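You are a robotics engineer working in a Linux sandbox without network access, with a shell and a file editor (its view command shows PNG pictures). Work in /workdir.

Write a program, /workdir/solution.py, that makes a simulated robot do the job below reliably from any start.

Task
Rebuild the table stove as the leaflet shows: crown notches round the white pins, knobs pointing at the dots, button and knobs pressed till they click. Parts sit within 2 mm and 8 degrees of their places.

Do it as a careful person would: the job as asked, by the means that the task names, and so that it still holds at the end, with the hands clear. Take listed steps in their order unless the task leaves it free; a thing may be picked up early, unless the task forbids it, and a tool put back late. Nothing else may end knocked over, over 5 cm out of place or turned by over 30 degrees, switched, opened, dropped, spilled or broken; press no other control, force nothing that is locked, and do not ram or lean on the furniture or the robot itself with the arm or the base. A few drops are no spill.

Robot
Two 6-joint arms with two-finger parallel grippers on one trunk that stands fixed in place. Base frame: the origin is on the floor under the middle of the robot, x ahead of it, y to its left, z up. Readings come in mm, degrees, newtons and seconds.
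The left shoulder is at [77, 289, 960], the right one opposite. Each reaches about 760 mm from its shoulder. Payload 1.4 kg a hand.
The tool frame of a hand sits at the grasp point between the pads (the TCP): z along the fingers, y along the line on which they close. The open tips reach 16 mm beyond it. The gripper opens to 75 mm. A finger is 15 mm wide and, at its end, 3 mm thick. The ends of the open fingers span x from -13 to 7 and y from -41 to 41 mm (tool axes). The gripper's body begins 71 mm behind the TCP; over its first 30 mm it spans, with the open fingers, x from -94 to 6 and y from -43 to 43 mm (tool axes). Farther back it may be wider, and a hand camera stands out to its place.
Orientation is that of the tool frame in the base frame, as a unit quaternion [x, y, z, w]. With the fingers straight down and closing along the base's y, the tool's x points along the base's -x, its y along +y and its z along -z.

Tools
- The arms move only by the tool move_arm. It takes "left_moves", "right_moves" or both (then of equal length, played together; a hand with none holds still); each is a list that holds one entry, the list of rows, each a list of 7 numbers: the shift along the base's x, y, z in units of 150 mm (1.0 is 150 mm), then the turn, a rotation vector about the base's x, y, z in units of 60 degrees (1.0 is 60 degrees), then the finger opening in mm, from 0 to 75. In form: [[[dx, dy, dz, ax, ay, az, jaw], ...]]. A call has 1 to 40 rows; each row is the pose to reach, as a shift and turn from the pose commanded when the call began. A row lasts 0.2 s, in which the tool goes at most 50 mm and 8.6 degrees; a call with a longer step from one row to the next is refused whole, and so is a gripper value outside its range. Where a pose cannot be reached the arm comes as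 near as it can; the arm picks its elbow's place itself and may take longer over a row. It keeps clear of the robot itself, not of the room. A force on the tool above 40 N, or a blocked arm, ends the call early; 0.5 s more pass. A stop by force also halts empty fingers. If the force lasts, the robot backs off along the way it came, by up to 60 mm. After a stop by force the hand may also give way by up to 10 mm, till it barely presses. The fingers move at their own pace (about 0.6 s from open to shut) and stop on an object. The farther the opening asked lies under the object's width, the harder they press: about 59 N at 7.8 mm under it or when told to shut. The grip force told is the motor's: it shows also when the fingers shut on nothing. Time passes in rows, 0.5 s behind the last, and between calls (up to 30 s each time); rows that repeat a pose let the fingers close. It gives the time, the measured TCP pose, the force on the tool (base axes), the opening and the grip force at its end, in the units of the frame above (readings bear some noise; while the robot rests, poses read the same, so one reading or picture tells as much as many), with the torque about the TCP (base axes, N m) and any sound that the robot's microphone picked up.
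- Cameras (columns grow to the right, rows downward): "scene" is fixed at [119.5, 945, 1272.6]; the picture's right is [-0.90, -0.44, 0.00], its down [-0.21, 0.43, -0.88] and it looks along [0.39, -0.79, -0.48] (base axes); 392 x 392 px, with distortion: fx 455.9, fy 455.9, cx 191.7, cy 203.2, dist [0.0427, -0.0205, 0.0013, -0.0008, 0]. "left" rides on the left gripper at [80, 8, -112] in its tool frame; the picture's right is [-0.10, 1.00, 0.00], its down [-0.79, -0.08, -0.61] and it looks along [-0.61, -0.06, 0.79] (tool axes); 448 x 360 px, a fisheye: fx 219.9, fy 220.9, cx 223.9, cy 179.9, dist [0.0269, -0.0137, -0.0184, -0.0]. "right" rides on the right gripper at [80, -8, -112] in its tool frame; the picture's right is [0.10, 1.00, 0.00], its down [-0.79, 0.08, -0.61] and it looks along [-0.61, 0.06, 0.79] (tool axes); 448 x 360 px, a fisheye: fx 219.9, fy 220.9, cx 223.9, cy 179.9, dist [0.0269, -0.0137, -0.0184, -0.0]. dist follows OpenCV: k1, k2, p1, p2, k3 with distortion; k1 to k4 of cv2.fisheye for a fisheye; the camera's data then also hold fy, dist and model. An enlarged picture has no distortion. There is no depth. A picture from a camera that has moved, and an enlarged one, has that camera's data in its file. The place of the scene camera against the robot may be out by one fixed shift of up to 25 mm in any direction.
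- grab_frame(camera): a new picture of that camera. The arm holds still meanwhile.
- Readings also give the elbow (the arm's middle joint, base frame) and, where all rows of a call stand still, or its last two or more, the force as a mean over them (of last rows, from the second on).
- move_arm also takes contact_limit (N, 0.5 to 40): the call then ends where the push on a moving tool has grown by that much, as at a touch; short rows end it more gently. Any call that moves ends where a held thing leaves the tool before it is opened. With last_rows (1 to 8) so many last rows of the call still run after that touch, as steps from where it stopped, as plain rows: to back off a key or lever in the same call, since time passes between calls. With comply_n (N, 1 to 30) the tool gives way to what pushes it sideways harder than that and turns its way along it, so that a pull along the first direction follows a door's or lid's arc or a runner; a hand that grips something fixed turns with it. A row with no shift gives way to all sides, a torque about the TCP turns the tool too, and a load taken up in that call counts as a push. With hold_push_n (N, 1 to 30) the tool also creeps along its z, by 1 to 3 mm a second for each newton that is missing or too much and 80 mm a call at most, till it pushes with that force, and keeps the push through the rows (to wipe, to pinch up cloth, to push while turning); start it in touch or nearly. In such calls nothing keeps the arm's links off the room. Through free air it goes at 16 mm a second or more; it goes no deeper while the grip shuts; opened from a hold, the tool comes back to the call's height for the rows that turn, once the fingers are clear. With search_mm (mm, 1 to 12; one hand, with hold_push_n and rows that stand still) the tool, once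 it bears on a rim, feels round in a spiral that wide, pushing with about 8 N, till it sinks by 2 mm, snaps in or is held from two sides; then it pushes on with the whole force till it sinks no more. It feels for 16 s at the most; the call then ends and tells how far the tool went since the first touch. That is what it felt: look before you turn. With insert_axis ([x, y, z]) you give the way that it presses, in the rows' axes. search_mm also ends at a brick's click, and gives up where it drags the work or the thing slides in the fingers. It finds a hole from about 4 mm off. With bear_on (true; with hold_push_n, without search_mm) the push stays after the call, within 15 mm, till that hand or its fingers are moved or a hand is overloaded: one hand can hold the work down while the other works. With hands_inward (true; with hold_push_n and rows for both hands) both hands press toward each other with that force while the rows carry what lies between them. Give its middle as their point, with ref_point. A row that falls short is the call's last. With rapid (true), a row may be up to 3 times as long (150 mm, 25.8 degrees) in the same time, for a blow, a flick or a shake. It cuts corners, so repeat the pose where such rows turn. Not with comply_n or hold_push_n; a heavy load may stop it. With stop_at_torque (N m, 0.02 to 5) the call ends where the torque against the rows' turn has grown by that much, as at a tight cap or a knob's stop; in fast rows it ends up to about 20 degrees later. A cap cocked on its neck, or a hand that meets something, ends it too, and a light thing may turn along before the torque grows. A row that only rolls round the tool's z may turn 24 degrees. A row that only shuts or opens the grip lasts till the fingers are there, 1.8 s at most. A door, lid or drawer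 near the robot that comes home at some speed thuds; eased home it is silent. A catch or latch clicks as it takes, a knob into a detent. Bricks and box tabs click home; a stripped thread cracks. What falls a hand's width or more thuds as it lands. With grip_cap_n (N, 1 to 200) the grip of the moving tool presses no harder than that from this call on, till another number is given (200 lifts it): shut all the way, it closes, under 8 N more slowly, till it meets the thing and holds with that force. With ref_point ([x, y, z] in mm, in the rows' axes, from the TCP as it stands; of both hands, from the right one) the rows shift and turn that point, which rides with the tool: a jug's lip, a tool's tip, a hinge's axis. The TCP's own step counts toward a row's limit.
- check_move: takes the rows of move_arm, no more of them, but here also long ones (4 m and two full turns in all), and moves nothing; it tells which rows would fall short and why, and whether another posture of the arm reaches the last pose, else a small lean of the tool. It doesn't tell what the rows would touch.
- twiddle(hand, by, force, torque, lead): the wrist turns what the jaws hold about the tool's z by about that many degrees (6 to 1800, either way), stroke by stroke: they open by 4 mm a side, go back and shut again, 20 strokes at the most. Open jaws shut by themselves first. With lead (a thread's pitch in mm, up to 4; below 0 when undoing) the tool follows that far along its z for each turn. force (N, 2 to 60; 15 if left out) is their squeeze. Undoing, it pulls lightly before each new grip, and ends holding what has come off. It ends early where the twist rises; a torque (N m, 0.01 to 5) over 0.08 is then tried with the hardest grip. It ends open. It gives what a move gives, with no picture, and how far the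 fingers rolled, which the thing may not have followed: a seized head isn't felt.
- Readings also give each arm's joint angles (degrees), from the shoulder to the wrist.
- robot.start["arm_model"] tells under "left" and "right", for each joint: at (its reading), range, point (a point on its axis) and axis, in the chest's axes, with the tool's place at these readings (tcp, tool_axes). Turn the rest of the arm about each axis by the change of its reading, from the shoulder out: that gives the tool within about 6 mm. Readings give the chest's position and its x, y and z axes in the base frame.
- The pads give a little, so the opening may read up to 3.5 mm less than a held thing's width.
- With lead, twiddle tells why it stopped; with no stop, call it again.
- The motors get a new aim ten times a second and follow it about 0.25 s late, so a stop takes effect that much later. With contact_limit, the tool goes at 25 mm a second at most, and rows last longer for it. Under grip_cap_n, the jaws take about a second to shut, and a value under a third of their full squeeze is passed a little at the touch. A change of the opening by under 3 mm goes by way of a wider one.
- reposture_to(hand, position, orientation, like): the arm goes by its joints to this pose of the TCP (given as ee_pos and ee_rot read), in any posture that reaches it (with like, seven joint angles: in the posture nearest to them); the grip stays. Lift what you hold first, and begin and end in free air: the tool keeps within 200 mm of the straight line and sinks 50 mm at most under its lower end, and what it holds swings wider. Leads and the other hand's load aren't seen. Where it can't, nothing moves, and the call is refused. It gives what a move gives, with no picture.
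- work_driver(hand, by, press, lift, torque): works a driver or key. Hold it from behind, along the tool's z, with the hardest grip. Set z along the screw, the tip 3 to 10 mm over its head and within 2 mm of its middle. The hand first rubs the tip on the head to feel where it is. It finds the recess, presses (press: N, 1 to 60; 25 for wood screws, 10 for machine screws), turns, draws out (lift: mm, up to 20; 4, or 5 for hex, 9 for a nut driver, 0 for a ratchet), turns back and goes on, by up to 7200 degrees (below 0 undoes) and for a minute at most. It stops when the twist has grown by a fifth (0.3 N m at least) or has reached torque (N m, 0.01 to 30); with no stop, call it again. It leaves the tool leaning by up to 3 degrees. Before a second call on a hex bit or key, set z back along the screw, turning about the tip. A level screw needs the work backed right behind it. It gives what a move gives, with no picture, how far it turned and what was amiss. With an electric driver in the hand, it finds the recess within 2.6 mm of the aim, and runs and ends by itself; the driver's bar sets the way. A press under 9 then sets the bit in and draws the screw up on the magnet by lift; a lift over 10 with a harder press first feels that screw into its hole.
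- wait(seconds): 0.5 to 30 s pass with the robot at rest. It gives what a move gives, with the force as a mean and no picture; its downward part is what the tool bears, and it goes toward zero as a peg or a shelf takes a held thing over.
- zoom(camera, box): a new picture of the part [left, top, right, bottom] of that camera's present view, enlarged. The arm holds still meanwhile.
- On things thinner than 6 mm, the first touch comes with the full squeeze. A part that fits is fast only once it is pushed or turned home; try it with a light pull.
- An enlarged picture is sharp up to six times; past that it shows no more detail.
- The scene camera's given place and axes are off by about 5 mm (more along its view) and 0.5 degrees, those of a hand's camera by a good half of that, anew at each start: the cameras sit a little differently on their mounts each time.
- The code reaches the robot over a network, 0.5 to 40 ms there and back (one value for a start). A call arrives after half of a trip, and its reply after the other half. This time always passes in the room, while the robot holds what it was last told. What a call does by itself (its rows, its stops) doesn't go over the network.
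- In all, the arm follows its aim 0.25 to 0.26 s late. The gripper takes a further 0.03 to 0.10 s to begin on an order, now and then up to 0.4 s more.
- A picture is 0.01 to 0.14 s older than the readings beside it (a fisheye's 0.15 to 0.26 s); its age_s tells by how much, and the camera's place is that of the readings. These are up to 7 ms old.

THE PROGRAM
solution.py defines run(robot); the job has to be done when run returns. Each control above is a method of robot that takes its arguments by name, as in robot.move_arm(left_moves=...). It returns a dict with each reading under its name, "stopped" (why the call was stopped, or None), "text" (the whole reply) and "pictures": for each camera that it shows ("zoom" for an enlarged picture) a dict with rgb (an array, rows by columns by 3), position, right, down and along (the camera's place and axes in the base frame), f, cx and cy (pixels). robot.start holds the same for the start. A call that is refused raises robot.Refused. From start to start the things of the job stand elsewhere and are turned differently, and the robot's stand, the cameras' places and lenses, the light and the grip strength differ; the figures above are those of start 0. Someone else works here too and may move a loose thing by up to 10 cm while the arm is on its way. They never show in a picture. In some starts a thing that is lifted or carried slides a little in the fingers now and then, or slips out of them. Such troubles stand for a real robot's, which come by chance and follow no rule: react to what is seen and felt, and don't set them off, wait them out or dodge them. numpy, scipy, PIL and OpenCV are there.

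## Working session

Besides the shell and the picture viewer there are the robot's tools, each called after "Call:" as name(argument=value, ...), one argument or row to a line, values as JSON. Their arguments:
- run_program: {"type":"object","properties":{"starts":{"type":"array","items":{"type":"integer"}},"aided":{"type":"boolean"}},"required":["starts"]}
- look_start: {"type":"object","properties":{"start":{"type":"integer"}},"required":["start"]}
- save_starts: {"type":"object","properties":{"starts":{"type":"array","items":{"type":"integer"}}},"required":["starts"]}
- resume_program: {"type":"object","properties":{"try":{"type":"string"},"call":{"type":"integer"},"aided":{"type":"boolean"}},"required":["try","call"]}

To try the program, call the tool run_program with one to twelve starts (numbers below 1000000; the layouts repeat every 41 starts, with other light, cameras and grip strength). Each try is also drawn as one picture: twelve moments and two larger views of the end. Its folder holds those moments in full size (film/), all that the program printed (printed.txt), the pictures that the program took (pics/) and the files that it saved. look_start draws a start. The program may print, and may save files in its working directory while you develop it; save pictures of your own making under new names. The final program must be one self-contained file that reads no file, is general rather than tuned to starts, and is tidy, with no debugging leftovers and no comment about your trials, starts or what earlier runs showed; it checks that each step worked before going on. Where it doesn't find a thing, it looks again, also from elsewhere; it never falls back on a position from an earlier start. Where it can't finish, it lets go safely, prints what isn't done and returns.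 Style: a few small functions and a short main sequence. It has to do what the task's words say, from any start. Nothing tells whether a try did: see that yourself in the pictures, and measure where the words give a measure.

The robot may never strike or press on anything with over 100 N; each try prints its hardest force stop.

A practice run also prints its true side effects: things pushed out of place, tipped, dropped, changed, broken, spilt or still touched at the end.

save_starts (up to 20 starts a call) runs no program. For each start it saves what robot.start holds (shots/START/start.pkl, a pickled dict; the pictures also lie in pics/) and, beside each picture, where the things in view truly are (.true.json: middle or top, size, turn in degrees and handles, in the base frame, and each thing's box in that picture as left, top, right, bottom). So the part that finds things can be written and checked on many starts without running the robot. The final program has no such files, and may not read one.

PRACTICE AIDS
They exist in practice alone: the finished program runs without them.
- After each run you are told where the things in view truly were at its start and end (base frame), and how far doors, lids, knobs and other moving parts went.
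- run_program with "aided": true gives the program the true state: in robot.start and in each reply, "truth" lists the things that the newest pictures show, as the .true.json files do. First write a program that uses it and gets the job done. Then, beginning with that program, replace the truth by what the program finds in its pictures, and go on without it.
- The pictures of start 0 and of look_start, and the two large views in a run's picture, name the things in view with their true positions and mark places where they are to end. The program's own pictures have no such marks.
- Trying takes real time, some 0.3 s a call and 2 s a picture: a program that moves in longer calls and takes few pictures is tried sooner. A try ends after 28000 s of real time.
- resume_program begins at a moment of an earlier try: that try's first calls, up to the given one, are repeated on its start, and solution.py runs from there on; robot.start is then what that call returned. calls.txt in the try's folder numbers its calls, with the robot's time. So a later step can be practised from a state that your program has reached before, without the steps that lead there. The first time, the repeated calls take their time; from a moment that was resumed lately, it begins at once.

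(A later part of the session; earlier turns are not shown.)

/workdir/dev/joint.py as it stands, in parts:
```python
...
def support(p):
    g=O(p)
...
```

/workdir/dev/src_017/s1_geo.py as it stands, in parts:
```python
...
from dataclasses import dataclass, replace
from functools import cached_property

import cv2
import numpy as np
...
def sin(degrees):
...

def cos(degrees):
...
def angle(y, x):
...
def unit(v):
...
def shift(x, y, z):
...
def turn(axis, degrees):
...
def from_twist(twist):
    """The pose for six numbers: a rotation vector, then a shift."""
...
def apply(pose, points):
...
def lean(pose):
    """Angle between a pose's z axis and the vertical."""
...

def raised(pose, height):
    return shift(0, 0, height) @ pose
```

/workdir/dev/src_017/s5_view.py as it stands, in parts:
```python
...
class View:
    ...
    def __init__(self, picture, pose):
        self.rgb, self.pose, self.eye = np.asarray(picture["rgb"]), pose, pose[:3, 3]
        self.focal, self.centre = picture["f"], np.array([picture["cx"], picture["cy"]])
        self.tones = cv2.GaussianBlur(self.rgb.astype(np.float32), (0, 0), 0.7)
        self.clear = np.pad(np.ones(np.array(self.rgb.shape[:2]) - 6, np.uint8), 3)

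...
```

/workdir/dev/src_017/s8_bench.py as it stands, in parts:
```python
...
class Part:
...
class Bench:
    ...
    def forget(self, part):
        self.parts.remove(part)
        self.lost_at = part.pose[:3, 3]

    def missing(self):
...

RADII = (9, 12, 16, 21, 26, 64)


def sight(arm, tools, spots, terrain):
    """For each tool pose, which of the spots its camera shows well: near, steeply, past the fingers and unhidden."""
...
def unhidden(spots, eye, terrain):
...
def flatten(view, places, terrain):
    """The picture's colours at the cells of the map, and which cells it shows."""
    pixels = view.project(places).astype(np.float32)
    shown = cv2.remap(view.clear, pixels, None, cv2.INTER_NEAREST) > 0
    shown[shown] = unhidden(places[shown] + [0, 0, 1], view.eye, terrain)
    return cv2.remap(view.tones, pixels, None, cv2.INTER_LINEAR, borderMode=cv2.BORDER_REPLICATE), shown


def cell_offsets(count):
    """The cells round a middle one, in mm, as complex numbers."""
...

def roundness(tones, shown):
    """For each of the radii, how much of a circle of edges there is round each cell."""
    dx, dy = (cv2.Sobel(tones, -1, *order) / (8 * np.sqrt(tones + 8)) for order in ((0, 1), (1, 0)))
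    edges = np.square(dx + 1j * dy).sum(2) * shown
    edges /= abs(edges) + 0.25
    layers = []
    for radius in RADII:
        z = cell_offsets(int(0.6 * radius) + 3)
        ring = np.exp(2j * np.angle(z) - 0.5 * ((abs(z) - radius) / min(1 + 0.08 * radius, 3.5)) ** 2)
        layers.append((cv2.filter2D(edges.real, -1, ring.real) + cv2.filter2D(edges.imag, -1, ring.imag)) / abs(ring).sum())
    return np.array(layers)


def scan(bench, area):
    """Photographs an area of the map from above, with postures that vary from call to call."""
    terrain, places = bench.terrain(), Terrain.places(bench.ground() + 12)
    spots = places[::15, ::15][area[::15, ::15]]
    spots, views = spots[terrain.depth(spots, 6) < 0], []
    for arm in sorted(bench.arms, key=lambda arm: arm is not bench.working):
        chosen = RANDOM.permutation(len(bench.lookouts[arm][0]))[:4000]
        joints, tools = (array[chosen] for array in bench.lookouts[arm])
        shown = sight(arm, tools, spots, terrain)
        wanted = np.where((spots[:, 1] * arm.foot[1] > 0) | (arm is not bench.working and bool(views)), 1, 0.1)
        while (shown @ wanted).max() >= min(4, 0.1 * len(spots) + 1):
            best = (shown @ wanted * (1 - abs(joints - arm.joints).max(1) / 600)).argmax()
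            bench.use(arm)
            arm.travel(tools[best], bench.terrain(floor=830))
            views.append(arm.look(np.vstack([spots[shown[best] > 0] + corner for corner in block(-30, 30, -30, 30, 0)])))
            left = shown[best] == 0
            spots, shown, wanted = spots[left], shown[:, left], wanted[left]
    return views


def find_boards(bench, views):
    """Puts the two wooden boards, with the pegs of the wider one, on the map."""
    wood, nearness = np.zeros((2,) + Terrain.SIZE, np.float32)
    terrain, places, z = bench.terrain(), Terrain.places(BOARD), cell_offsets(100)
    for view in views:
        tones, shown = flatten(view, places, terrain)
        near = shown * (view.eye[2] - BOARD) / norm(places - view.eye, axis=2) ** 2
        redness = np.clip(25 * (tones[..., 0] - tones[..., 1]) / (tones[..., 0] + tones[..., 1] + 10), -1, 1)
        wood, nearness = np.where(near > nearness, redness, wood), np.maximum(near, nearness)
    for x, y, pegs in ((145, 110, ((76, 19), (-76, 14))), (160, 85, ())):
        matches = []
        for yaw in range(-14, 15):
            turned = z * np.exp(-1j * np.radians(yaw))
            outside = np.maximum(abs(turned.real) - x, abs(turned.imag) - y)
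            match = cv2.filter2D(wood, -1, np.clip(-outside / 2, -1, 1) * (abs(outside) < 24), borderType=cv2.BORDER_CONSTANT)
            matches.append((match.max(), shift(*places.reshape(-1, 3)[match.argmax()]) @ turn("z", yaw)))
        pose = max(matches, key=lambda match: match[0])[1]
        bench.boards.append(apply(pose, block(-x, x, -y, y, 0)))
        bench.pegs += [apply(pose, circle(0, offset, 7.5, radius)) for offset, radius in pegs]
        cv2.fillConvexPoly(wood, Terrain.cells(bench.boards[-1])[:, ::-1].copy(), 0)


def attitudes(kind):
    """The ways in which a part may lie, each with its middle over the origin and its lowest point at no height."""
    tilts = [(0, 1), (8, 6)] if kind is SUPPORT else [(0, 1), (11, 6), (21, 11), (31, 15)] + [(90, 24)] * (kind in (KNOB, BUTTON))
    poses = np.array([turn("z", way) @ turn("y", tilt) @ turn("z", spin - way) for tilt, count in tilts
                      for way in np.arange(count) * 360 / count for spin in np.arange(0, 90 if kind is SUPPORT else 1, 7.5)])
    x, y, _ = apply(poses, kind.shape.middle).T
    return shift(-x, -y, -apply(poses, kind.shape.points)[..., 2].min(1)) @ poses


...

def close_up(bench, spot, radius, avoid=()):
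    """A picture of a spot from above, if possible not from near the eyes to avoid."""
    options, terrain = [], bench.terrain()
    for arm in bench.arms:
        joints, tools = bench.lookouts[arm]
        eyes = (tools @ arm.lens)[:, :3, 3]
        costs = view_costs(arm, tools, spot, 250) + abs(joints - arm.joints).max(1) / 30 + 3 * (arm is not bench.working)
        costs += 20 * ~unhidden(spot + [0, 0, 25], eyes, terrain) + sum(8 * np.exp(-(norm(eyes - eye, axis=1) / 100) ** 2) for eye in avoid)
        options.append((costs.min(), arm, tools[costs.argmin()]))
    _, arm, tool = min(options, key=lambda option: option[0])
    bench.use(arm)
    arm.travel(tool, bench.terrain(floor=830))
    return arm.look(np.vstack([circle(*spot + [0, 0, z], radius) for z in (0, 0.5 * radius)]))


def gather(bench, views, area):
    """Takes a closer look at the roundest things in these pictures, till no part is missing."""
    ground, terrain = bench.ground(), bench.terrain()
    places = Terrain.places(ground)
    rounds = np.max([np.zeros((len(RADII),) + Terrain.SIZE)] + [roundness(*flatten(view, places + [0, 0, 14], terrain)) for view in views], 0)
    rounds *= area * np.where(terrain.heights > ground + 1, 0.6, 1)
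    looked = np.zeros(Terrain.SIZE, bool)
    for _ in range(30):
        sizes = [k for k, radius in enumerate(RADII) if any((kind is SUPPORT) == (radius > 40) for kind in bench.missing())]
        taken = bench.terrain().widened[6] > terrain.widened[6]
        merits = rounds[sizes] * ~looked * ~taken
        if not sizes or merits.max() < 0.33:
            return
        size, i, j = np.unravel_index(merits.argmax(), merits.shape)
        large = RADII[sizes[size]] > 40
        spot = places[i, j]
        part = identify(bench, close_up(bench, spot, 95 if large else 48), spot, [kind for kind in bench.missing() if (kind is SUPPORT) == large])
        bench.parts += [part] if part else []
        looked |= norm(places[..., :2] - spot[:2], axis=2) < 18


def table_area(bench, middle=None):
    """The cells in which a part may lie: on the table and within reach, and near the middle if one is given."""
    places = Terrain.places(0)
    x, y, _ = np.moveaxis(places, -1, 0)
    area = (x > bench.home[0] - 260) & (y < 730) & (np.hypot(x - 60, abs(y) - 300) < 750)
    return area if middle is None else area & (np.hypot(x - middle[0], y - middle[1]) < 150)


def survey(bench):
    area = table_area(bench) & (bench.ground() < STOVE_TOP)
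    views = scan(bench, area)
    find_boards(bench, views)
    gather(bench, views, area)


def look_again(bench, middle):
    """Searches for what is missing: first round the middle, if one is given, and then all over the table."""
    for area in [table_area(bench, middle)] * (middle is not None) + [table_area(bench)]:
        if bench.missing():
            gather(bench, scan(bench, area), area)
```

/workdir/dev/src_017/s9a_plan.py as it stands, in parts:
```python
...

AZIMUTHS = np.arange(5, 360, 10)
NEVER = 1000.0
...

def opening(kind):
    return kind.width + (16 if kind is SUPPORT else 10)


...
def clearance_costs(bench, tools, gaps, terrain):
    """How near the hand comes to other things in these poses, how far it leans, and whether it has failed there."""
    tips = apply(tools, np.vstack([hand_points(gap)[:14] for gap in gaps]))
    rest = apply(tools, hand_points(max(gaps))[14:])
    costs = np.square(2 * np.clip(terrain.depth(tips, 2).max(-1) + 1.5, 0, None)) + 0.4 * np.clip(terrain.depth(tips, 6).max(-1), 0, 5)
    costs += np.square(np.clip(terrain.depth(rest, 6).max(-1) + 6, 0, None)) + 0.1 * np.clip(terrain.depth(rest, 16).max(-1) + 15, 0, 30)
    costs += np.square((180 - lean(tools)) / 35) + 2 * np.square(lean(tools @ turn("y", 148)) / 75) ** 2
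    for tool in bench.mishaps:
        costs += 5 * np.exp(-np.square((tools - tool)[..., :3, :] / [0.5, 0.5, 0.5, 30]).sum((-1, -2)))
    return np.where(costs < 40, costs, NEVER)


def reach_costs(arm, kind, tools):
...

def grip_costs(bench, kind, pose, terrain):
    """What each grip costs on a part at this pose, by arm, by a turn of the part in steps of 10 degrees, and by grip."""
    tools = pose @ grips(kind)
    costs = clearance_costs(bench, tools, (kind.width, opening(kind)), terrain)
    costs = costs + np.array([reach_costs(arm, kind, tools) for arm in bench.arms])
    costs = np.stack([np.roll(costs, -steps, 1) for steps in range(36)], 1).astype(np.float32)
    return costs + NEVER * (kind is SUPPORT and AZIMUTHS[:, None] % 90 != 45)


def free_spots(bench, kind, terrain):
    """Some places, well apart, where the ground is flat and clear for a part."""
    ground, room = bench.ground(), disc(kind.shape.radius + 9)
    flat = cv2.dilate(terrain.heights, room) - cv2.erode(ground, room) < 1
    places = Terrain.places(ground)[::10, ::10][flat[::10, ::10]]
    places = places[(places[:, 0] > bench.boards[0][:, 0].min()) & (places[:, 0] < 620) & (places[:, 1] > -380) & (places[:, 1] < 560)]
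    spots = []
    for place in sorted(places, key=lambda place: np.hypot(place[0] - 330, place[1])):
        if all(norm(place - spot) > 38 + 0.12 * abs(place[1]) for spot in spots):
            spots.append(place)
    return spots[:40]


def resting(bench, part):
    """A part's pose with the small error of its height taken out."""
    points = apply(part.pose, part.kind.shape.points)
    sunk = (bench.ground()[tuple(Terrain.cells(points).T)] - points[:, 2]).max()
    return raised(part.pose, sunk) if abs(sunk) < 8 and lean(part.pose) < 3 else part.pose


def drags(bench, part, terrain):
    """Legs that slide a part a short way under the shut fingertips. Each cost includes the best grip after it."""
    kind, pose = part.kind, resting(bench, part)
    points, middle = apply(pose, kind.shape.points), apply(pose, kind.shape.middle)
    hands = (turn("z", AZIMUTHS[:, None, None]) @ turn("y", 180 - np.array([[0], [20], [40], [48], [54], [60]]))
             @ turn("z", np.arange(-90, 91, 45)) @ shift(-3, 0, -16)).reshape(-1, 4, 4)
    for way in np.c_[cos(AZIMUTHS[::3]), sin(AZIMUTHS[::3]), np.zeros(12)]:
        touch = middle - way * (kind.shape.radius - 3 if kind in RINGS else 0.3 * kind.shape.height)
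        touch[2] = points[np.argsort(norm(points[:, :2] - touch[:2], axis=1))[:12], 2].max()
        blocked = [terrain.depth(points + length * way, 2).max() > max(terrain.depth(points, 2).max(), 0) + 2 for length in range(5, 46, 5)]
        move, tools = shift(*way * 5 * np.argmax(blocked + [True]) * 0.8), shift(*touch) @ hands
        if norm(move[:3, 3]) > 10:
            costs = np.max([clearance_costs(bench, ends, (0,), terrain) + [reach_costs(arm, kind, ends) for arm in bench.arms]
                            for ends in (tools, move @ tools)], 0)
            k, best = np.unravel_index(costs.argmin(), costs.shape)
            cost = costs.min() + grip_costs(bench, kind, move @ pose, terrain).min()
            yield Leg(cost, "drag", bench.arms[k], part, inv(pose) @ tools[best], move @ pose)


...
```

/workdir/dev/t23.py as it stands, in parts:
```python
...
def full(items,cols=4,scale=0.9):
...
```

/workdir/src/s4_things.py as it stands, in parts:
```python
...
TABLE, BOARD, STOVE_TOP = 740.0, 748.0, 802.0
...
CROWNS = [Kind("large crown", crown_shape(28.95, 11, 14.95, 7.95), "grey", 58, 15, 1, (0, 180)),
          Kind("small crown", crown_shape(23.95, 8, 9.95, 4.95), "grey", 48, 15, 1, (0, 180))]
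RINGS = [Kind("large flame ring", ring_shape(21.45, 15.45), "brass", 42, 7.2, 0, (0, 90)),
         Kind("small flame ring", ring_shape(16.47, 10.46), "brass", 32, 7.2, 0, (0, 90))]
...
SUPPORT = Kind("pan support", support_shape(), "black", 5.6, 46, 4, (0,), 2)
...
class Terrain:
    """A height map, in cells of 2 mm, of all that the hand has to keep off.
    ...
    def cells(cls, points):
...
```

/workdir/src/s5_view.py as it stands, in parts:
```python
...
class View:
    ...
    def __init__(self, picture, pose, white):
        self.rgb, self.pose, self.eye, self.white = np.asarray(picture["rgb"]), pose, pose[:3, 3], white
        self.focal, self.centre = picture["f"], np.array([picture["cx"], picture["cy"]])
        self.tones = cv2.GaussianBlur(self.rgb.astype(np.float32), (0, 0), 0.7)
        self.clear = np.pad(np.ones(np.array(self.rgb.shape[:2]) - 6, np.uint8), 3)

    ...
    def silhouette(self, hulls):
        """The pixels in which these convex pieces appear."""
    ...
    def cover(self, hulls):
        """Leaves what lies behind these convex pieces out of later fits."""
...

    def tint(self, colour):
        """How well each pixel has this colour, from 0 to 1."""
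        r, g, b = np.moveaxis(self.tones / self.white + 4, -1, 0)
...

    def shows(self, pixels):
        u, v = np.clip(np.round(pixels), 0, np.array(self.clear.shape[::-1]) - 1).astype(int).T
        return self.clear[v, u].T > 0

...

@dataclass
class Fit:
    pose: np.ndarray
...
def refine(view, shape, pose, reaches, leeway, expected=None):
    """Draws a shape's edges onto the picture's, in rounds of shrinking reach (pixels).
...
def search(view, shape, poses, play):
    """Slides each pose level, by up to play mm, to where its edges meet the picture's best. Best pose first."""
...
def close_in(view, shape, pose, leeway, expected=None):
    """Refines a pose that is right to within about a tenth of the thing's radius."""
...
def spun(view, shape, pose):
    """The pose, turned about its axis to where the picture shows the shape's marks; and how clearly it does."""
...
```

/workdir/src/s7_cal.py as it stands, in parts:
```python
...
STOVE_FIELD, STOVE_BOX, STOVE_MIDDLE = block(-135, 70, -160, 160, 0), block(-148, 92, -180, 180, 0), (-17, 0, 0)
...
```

```bash
cd /workdir/src; python3 - <<'E'
def sub(f,a,b):
    s=open(f).read(); assert s.count(a)==1,(f,a,s.count(a)); open(f,'w').write(s.replace(a,b))
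def cut(f,a,b,new):
    s=open(f).read(); i=s.index(a); j=s.index(b,i) if b else len(s); open(f,'w').write(s[:i]+new+s[j:])
f='s5_view.py'
cut(f,'    def tint(self','    def shows','')
sub(f,'''        self.rgb, self.pose, self.eye, self.white = np.asarray(picture["rgb"]), pose, pose[:3, 3], white''','''        self.rgb, self.pose, self.eye = np.asarray(picture["rgb"]), pose, pose[:3, 3]''')
sub(f,'''        self.clear = np.pad(''','''        self.colours = self.tones / np.float32(white)
        self.clear = np.pad(''')
sub(f,'''@dataclass
class Fit:''','''def tint(colours, name):
    """How well each pixel has the named colour, from 0 to 1."""
    r, g, b = np.moveaxis(colours + 4, -1, 0)
    margins = {"red": [r / g / 2.2], "brass": [0.36 * g / b, r / g / 0.9, 2 * g / r],
               "black": [62 / np.maximum(r, g), (r + 5) / g / 0.85, (b + 7) / r / 0.72],
               "grey": [g / 36, r / g / 0.86, b / r / 0.68]}[name]
    return np.clip(4 * np.min(margins, 0) - 3.5, 0, 1)


@dataclass
class Fit:''')
f='s1_geo.py'
sub(f,'''def raised(pose''','''def level(pose):
    """The lean, of 0, 90 or 180 degrees, that is nearest to a pose's, and by how much it differs."""
    rest = 90 * round(float(lean(pose)) / 90)
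    return rest, lean(pose) - rest


def raised(pose''')
f='s8_bench.py'
sub(f,'''RADII = (9, 12, 16, 21, 26, 64)


''','')
sub(f,'cv2.remap(view.tones, pixels','cv2.remap(view.colours, pixels')
cut(f,'def roundness','def scan','''def likeness(kinds, colours, shown):
    """For each kind, how much there is round each cell of a circle of edges and of a patch of its colour."""
    dx, dy = (cv2.Sobel(colours, -1, *order) / (8 * np.sqrt(colours + 8)) for order in ((0, 1), (1, 0)))
    edges = np.square(dx + 1j * dy).sum(2) * shown
    edges /= abs(edges) + 0.25
    layers = []
    for kind in kinds:
        radius = 64 if kind is SUPPORT else kind.width / 2
        z = cell_offsets(int(0.6 * radius) + 8)
        ring = np.exp(2j * np.angle(z) - 0.5 * ((abs(z) - radius) / min(1 + 0.08 * radius, 3.5)) ** 2)
        rounds = (cv2.filter2D(edges.real, -1, ring.real) + cv2.filter2D(edges.imag, -1, ring.imag)) / abs(ring).sum()
        inside, around = abs(abs(z) - radius) < 5 if kind is SUPPORT else abs(z) < radius, abs(abs(z) - 1.2 * radius - 10) < 4
        patch = cv2.filter2D(tint(colours, kind.colour) * shown, -1, inside / inside.sum() - around / around.sum())
        layers.append(rounds * (1 if kind in CROWNS else np.clip(0.3 + 4 * patch, 0.3, 1)) + patch)
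    return np.array(layers, np.float32)


''')
sub(f,'''    spots = places[::15, ::15][area[::15, ::15]]
''','''    beside_stove = area & (terrain.widened[16] > places[..., 2] + 30) & (terrain.widened[16] < STOVE_TOP + 1)
    spots = np.vstack([places[::step, ::step][cells[::step, ::step]] for step, cells in ((15, area), (6, beside_stove))])
''')
sub(f,'''        tones, shown = flatten(view, places, terrain)
        near =''','''        colours, shown = flatten(view, places, terrain)
        near =''')
sub(f,'''(tones[..., 0] - tones[..., 1]) / (tones[..., 0] + tones[..., 1] + 10)''','''(colours[..., 0] - colours[..., 1]) / (colours[..., 0] + colours[..., 1] + 10)''')
cut(f,'def attitudes','def close_up','''def laid(kind, poses):
    """The poses, shifted so that the part's middle is over the origin and its lowest point at no height."""
    x, y, _ = np.moveaxis(apply(poses, kind.shape.middle), -1, 0)
    return shift(-x, -y, -apply(poses, kind.shape.points)[..., 2].min(-1)) @ poses


def attitudes(kind, rest):
    """The ways in which a part may lie at about this lean."""
    tilts = [(0, 1), (8, 6)] if kind is SUPPORT else [(0, 36)] if rest == 90 else [(0, 1), (11, 6), (21, 11), (31, 15)]
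    return laid(kind, np.array([turn("z", way) @ turn("y", rest + tilt) @ turn("z", spin - way) for tilt, count in tilts
                                for way in np.arange(count) * 360 / count
                                for spin in np.arange(0, 90 if kind is SUPPORT else 1, 7.5)]))


def best_fit(view, kind, poses, play):
    """The best fit of a part that lies within play of one of these poses. In doubt it is taken to lie level."""
    def merit(fit):
        return fit.score - 0.1 * (abs(level(fit.pose)[1]) > 5)

    ranked, fits = search(view, kind.shape, poses, play), []
    for pose in [pose for pose in ranked[8:] if abs(level(pose)[1]) < 4][:1] + ranked[:8]:
        fits.append(close_in(view, kind.shape, pose, (6, 6, kind.spin_leeway, 6, 6, 4)))
        if merit(fits[-1]) > 0.78:
            break
    best = max(fits, key=merit)
    return max(best, close_in(view, kind.shape, best.pose, (6, 6, kind.spin_leeway, 6, 6, 4)), key=merit)


def levelled(view, kind, fit):
    """The fit of a part at rest, made level as far as the picture allows if it is nearly so."""
    off, middle = level(fit.pose)[1], apply(fit.pose, kind.shape.middle)
    if abs(off) > 9:
        return fit
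    upright = from_twist(np.r_[off * unit(np.cross(fit.pose[:3, 2], [0, 0, 1])), middle]) @ shift(*-middle) @ fit.pose
    return refine(view, kind.shape, fit.pose, (3, 2, 2, 2), (1, 1, kind.spin_leeway, 5, 5, 5), upright)


def headed(view, kind, fit, least):
    """The fit, turned to where the picture shows the part's notch or pointer, if it shows that clearly enough."""
    pose, clarity = spun(view, kind.shape, fit.pose) if kind.turns == 1 and lean(fit.pose) < 120 else (None, -1)
    return refine(view, kind.shape, pose, (4, 3, 2, 2), (1, 1, 5, 5, 5, 5)) if clarity >= least else fit


def hulls_of(kind, pose):
    """Convex pieces of a part, without the open ring of a pan support."""
    return [apply(pose, hull) for hull in kind.shape.hulls[:-1 if kind is SUPPORT else None]]


def coloured(view, kind, pose):
    """Whether the picture has the part's colour at this pose."""
    colours = view.colours[(view.silhouette(hulls_of(kind, pose)) & view.clear) > 0]
    return kind is SUPPORT or tint(colours, kind.colour).sum() > 0.25 * len(colours)


def hide_by_stove(bench, view, point):
    """Leaves out of a picture what the stove may hide of things that lie below its top."""
    if point[2] < STOVE_TOP - 20:
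        view.cover([apply(bench.stove, STOVE_BOX)])


def identify(bench, view, spot, kinds):
    """The new part, of one of these kinds, that a picture shows near a spot or on what stands there; or None."""
    top, found = min(bench.terrain().widened[6][tuple(Terrain.cells(spot))], spot[2] + 45), []
    hide_by_stove(bench, view, spot)
    for kind, height in product(kinds, [spot[2], top][:1 + (top > spot[2] + 15)]):
        for rest in kind.rests:
            fit = best_fit(view, kind, shift(*spot[:2], height) @ attitudes(kind, rest), 26)
            fit = headed(view, kind, levelled(view, kind, fit), 0)
            middle, lowest = apply(fit.pose, kind.shape.middle), apply(fit.pose, kind.shape.points)[:, 2].min()
            new = all(norm(apply(part.pose, part.kind.shape.middle) - middle) > 17 for part in bench.parts if alike(part.kind, kind))
            if fit.score > 0.45 and fit.seen > 0.55 and spot[2] - 16 < lowest < top + 16 and new and coloured(view, kind, fit.pose):
                found.append(((fit.score - 0.4) * fit.count ** 0.5, Part(kind, fit.pose)))
    return max(found, key=lambda entry: entry[0], default=(0, None))[1]


def alike(one, other):
    return one.colour == other.colour and (one is SUPPORT) == (other is SUPPORT)


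''')
cut(f,'def gather','def table_area','''def inspect(bench, spot, kind):
    """Takes a close look at a spot on the ground for a missing part like this kind. Whether there is one."""
    view = close_up(bench, spot, 95 if kind is SUPPORT else 52)
    part = identify(bench, view, spot, [other for other in bench.missing() if alike(other, kind)])
    bench.parts += [part] if part else []
    return bool(part)


def gather(bench, views, area):
    """Inspects the likeliest things in these pictures, till no part is missing or too many looks were in vain."""
    ground, terrain, kinds, in_vain = bench.ground(), bench.terrain(), bench.missing(), 0
    places, merits = Terrain.places(ground), np.zeros((len(kinds),) + Terrain.SIZE, np.float32)
    for view in views:
        merits = np.maximum(merits, likeness(kinds, *flatten(view, places + [0, 0, 14], terrain)))
    merits *= area * np.where(terrain.heights > ground + 1, 0.6, 1)
    while merits.max() > 0.33 and in_vain < 7:
        k, i, j = np.unravel_index(merits.argmax(), merits.shape)
        in_vain += not inspect(bench, places[i, j], kinds[k])
        merits[[alike(kind, kinds[k]) for kind in kinds]] *= norm(places[..., :2] - places[i, j, :2], axis=2) > 20
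        merits[[kind not in bench.missing() for kind in kinds]] = 0
        merits[[kind is not SUPPORT for kind in kinds]] *= np.where(bench.terrain().widened[6] > terrain.widened[6], 0.3, 1)


''')
cut(f,'def survey',None,'''def survey(bench):
    area = table_area(bench) & (bench.ground() < STOVE_TOP)
    views = scan(bench, area)
    find_boards(bench, views)
    gather(bench, views, area)
    if bench.missing():
        gather(bench, scan(bench, area), area)


def look_again(bench, kind):
    """Searches for a missing part: where it was lost, then round there, and then all over the table."""
    middle, bench.lost_at = bench.lost_at, None
    if middle is not None:
        inspect(bench, np.r_[middle[:2], bench.ground()[tuple(Terrain.cells(middle))]], kind)
    for area in [table_area(bench, middle)] * (middle is not None) + [table_area(bench)] * 2:
        if kind in bench.missing():
            gather(bench, scan(bench, area), area)
''')
sub(f,'self.lost_at = part.pose[:3, 3]','self.lost_at = apply(part.pose, part.kind.shape.middle)')
sub('s1_geo.py','from functools import cached_property\n','from functools import cached_property\nfrom itertools import product\n')

f='s9a_plan.py'
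cut(f,'AZIMUTHS =','def opening','''AZIMUTHS, TILTS = np.arange(5, 360, 10), np.arange(-180, 180, 5)
NEVER = 1000.0


@dataclass
class Leg:
    """One move of a part: to its "seat", to a "stop" where it can be gripped better, or to "turn" it over there."""
    cost: float
    way: str = None
    arm: Arm = None
    part: Part = None
    grip: np.ndarray = None     # the tool's pose in the part's frame
    goal: np.ndarray = None


def grips(kind):
    """Tool poses in a part's frame, by azimuth, offset and tilt.

    A pan support is held at a corner; any other part across its middle or, for more reach, a little short of that.
    """
    offsets = np.array([[60], [-60]]) if kind is SUPPORT else np.outer([0, -0.17, -0.34], kind.width * sin(TILTS))
    waists = np.where(abs(TILTS) > 90, min(kind.waist, kind.shape.height - 7), kind.waist)
    return turn("z", AZIMUTHS[:, None, None]) @ shift(offsets, 0, waists) @ turn("y", 180 - TILTS) @ shift(-3, 0, -12)


''')
sub(f,'''    """How near the hand comes to other things in these poses, how far it leans, and whether it has failed there."""''',
'''    """What poses of the hand cost: for coming near things, for leaning, for a blocked view, and for mishaps there."""''')
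sub(f,'''    for tool in bench.mishaps:''','''    costs += 8 * ~unhidden(apply(tools, [10, 0, 3]), apply(tools, [80, 0, -112]), terrain)
    for tool in bench.mishaps:''')
cut(f,'def grip_costs','def free_spots','''def grip_costs(bench, kind, pose, terrain, offsets=3):
    """What the grips with the first few offsets cost on a part at this pose, by arm and by grip."""
    tools = pose @ grips(kind)[:, :offsets]
    downward, costs = lean(tools) > 102, np.full((2,) + tools.shape[:3], NEVER, np.float32)
    costs[:, downward] = (clearance_costs(bench, tools[downward], (kind.width, opening(kind)), terrain)
                          + [reach_costs(arm, kind, tools[downward]) for arm in bench.arms])
    return costs


def handicap(kind):
    """What a grip costs by itself."""
    return NEVER * (AZIMUTHS[:, None, None] % 90 != 45) if kind is SUPPORT else np.array([[0], [2], [7]])


def by_spin(costs):
    """Grip costs by arm, by a turn of the part about its axis in steps of 10 degrees, and by grip."""
    return np.stack([np.roll(costs, -steps, 1) for steps in range(36)], 1)


''')
sub(f,'''    return raised(part.pose, sunk) if abs(sunk) < 8 and lean(part.pose) < 3 else part.pose''','''    return raised(part.pose, sunk) if abs(sunk) < 8 and abs(level(part.pose)[1]) < 3 else part.pose''')
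cut(f,'def drags',None,'''def stops(bench, kind, terrain):
    """Free spots, each with what the grips cost on a part that stands there."""
    return [(shift(*spot), grip_costs(bench, kind, shift(*spot), terrain, 1 + (kind is SUPPORT)))
            for spot in free_spots(bench, kind, terrain)]


def toppling(kind, rest):
    """What it costs to let a part go so that it topples to this lean: by the tool's tilt, and by the grip's."""
    off = abs((TILTS[:, None] - TILTS - rest + 180) % 360 - 180) / (30 if 90 in kind.rests and kind not in RINGS else 65)
    return np.where(off <= 1, 8 * off ** 2, NEVER)


def turn_over(bench, part, start, places):
    """The first leg of the cheapest way to get a part upright, by setting it down in other attitudes."""
    kind, hands = part.kind, np.array([costs[:, :, 0] for _, costs in places])     # by spot, arm, azimuth and tilt
    rests = (0,) if kind in RINGS else kind.rests + (-90,) * (90 in kind.rests)
    falls = np.array([toppling(kind, rest) for rest in rests])
    later = np.full((len(rests), len(places), 1, 36, 1), NEVER)
    later[0] = hands.min((1, 2, 3), keepdims=True) / 2
    for _ in range(3):
        puts = hands + later
        onward = (puts.min((1, 3))[..., None] + falls[:, None]).min((0, 2))        # by arm and the grip's tilt
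        for r, rest in enumerate(rests[1:], 1):
            picks = hands + np.roll(onward, rest // 5, 1)[:, None]
            later[r] = picks.min((1, 2, 3) if rest == 180 else (1, 3), keepdims=True) + 8
    totals = start + onward[:, None, None]
    k, *grip = np.unravel_index(totals.argmin(), totals.shape)
    ends = puts[:, :, k] + falls[:, None, None, :, grip[2]]
    r, spot, azimuth, tilt = np.unravel_index(ends.argmin(), ends.shape)
    leaning = TILTS[tilt] - TILTS[grip[2]]
    ahead = kind.width / 2 * (1 - cos(leaning - rests[r])) * np.sign(sin(rests[r] - leaning))
    goal = turn("z", AZIMUTHS[azimuth]) @ shift(ahead, 0, 0) @ laid(kind, turn("y", -leaning) @ turn("z", -AZIMUTHS[grip[0]]))
    return Leg(totals.min() + 10, "turn", bench.arms[k], part, grips(kind)[tuple(grip)], places[spot][0] @ goal)


def plan(bench, part, seat):
    """The first leg of the cheapest way to bring a part to its seat."""
    kind, terrain = part.kind, bench.terrain(without=part)
    start = grip_costs(bench, kind, resting(bench, part), terrain) + handicap(kind)
    if lean(part.pose) > 50:
        return turn_over(bench, part, start, stops(bench, kind, terrain))

    def leg(way, goal, costs):
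        totals = start[:, None] + costs
        k, steps, *grip = np.unravel_index(totals.argmin(), totals.shape)
        return Leg(totals.min(), way, bench.arms[k], part, grips(kind)[tuple(grip)], goal @ turn("z", 10 * steps))

    seated = by_spin(grip_costs(bench, kind, bench.stove @ seat.pose, terrain))
    seated += NEVER * (np.arange(36) * kind.turns % 36 > 0)[:, None, None, None]
    last = seated.min(1, keepdims=True) + handicap(kind)
    legs = [leg("seat", bench.stove @ seat.pose, seated)]
    if legs[0].cost > start.min() + last.min() + 4:
        for pose, costs in stops(bench, kind, terrain):
            costs = by_spin(costs)
            legs.append(leg("stop", pose, costs + 3 + (costs + last).min((0, 2, 3, 4), keepdims=True)))
    return min(legs, key=lambda leg: leg.cost)
''')
E
```

```text
(no output)
```

```bash
cd /workdir; ls; ls src dev | head -100; wc -l src/*; cat dev/build.sh
```

```text
dev
pics
runs
shots
solution.py
src
start0
v
dev:
build.sh
cal1.py
cal2.py
cal3.py
dbg0.py
dim1.py
dim2.py
dimfit.py
e1.py
e2.py
e3.py
e4.py
e5.py
e6.py
e7.py
e8.py
e9.py
explib.py
explib2.py
fit.py
fr1.py
geo.py
joint.pkl
joint.py
joint2.pkl
kin.py
lay.py
mont.py
o1.txt
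o2.txt
obs1.pkl
old_views.py
oldv.pkl
parts.py
parts2.py
parts3.py
parts4.py
parts5.py
poses.pkl
res.py
resume.py
sol.py
src_017
st.py
t1.py
t10.py
t11.py
t12.py
t13.py
t14.py
t15.py
t16.py
t17.py
t18.py
t19.py
t2.py
t20.py
t21.py
t22.py
t23.py
t24.py
t25.py
t26.py
t27.py
t28.py
t3.py
t4.py
t5.py
t6.py
t7.py
t8.py
t9.py
truths.pkl
ut.py

src:
s1_geo.py
s2_kin.py
s3_shape.py
s4_things.py
s5_view.py
s6_arm.py
s7_cal.py
s8_bench.py
s9a_plan.py
s9b_act.py
   96 src/s1_geo.py
   50 src/s2_kin.py
  104 src/s3_shape.py
  159 src/s4_things.py
  164 src/s5_view.py
  157 src/s6_arm.py
  147 src/s7_cal.py
  300 src/s8_bench.py
  150 src/s9a_plan.py
  329 src/s9b_act.py
 1656 total
#!/bin/bash
# usage: build.sh [extra files appended]; makes dev/sol.py (library) and solution.py
cd /workdir; cat src/s*.py > dev/sol.py; cat src/s*.py "$@" > solution.py
```

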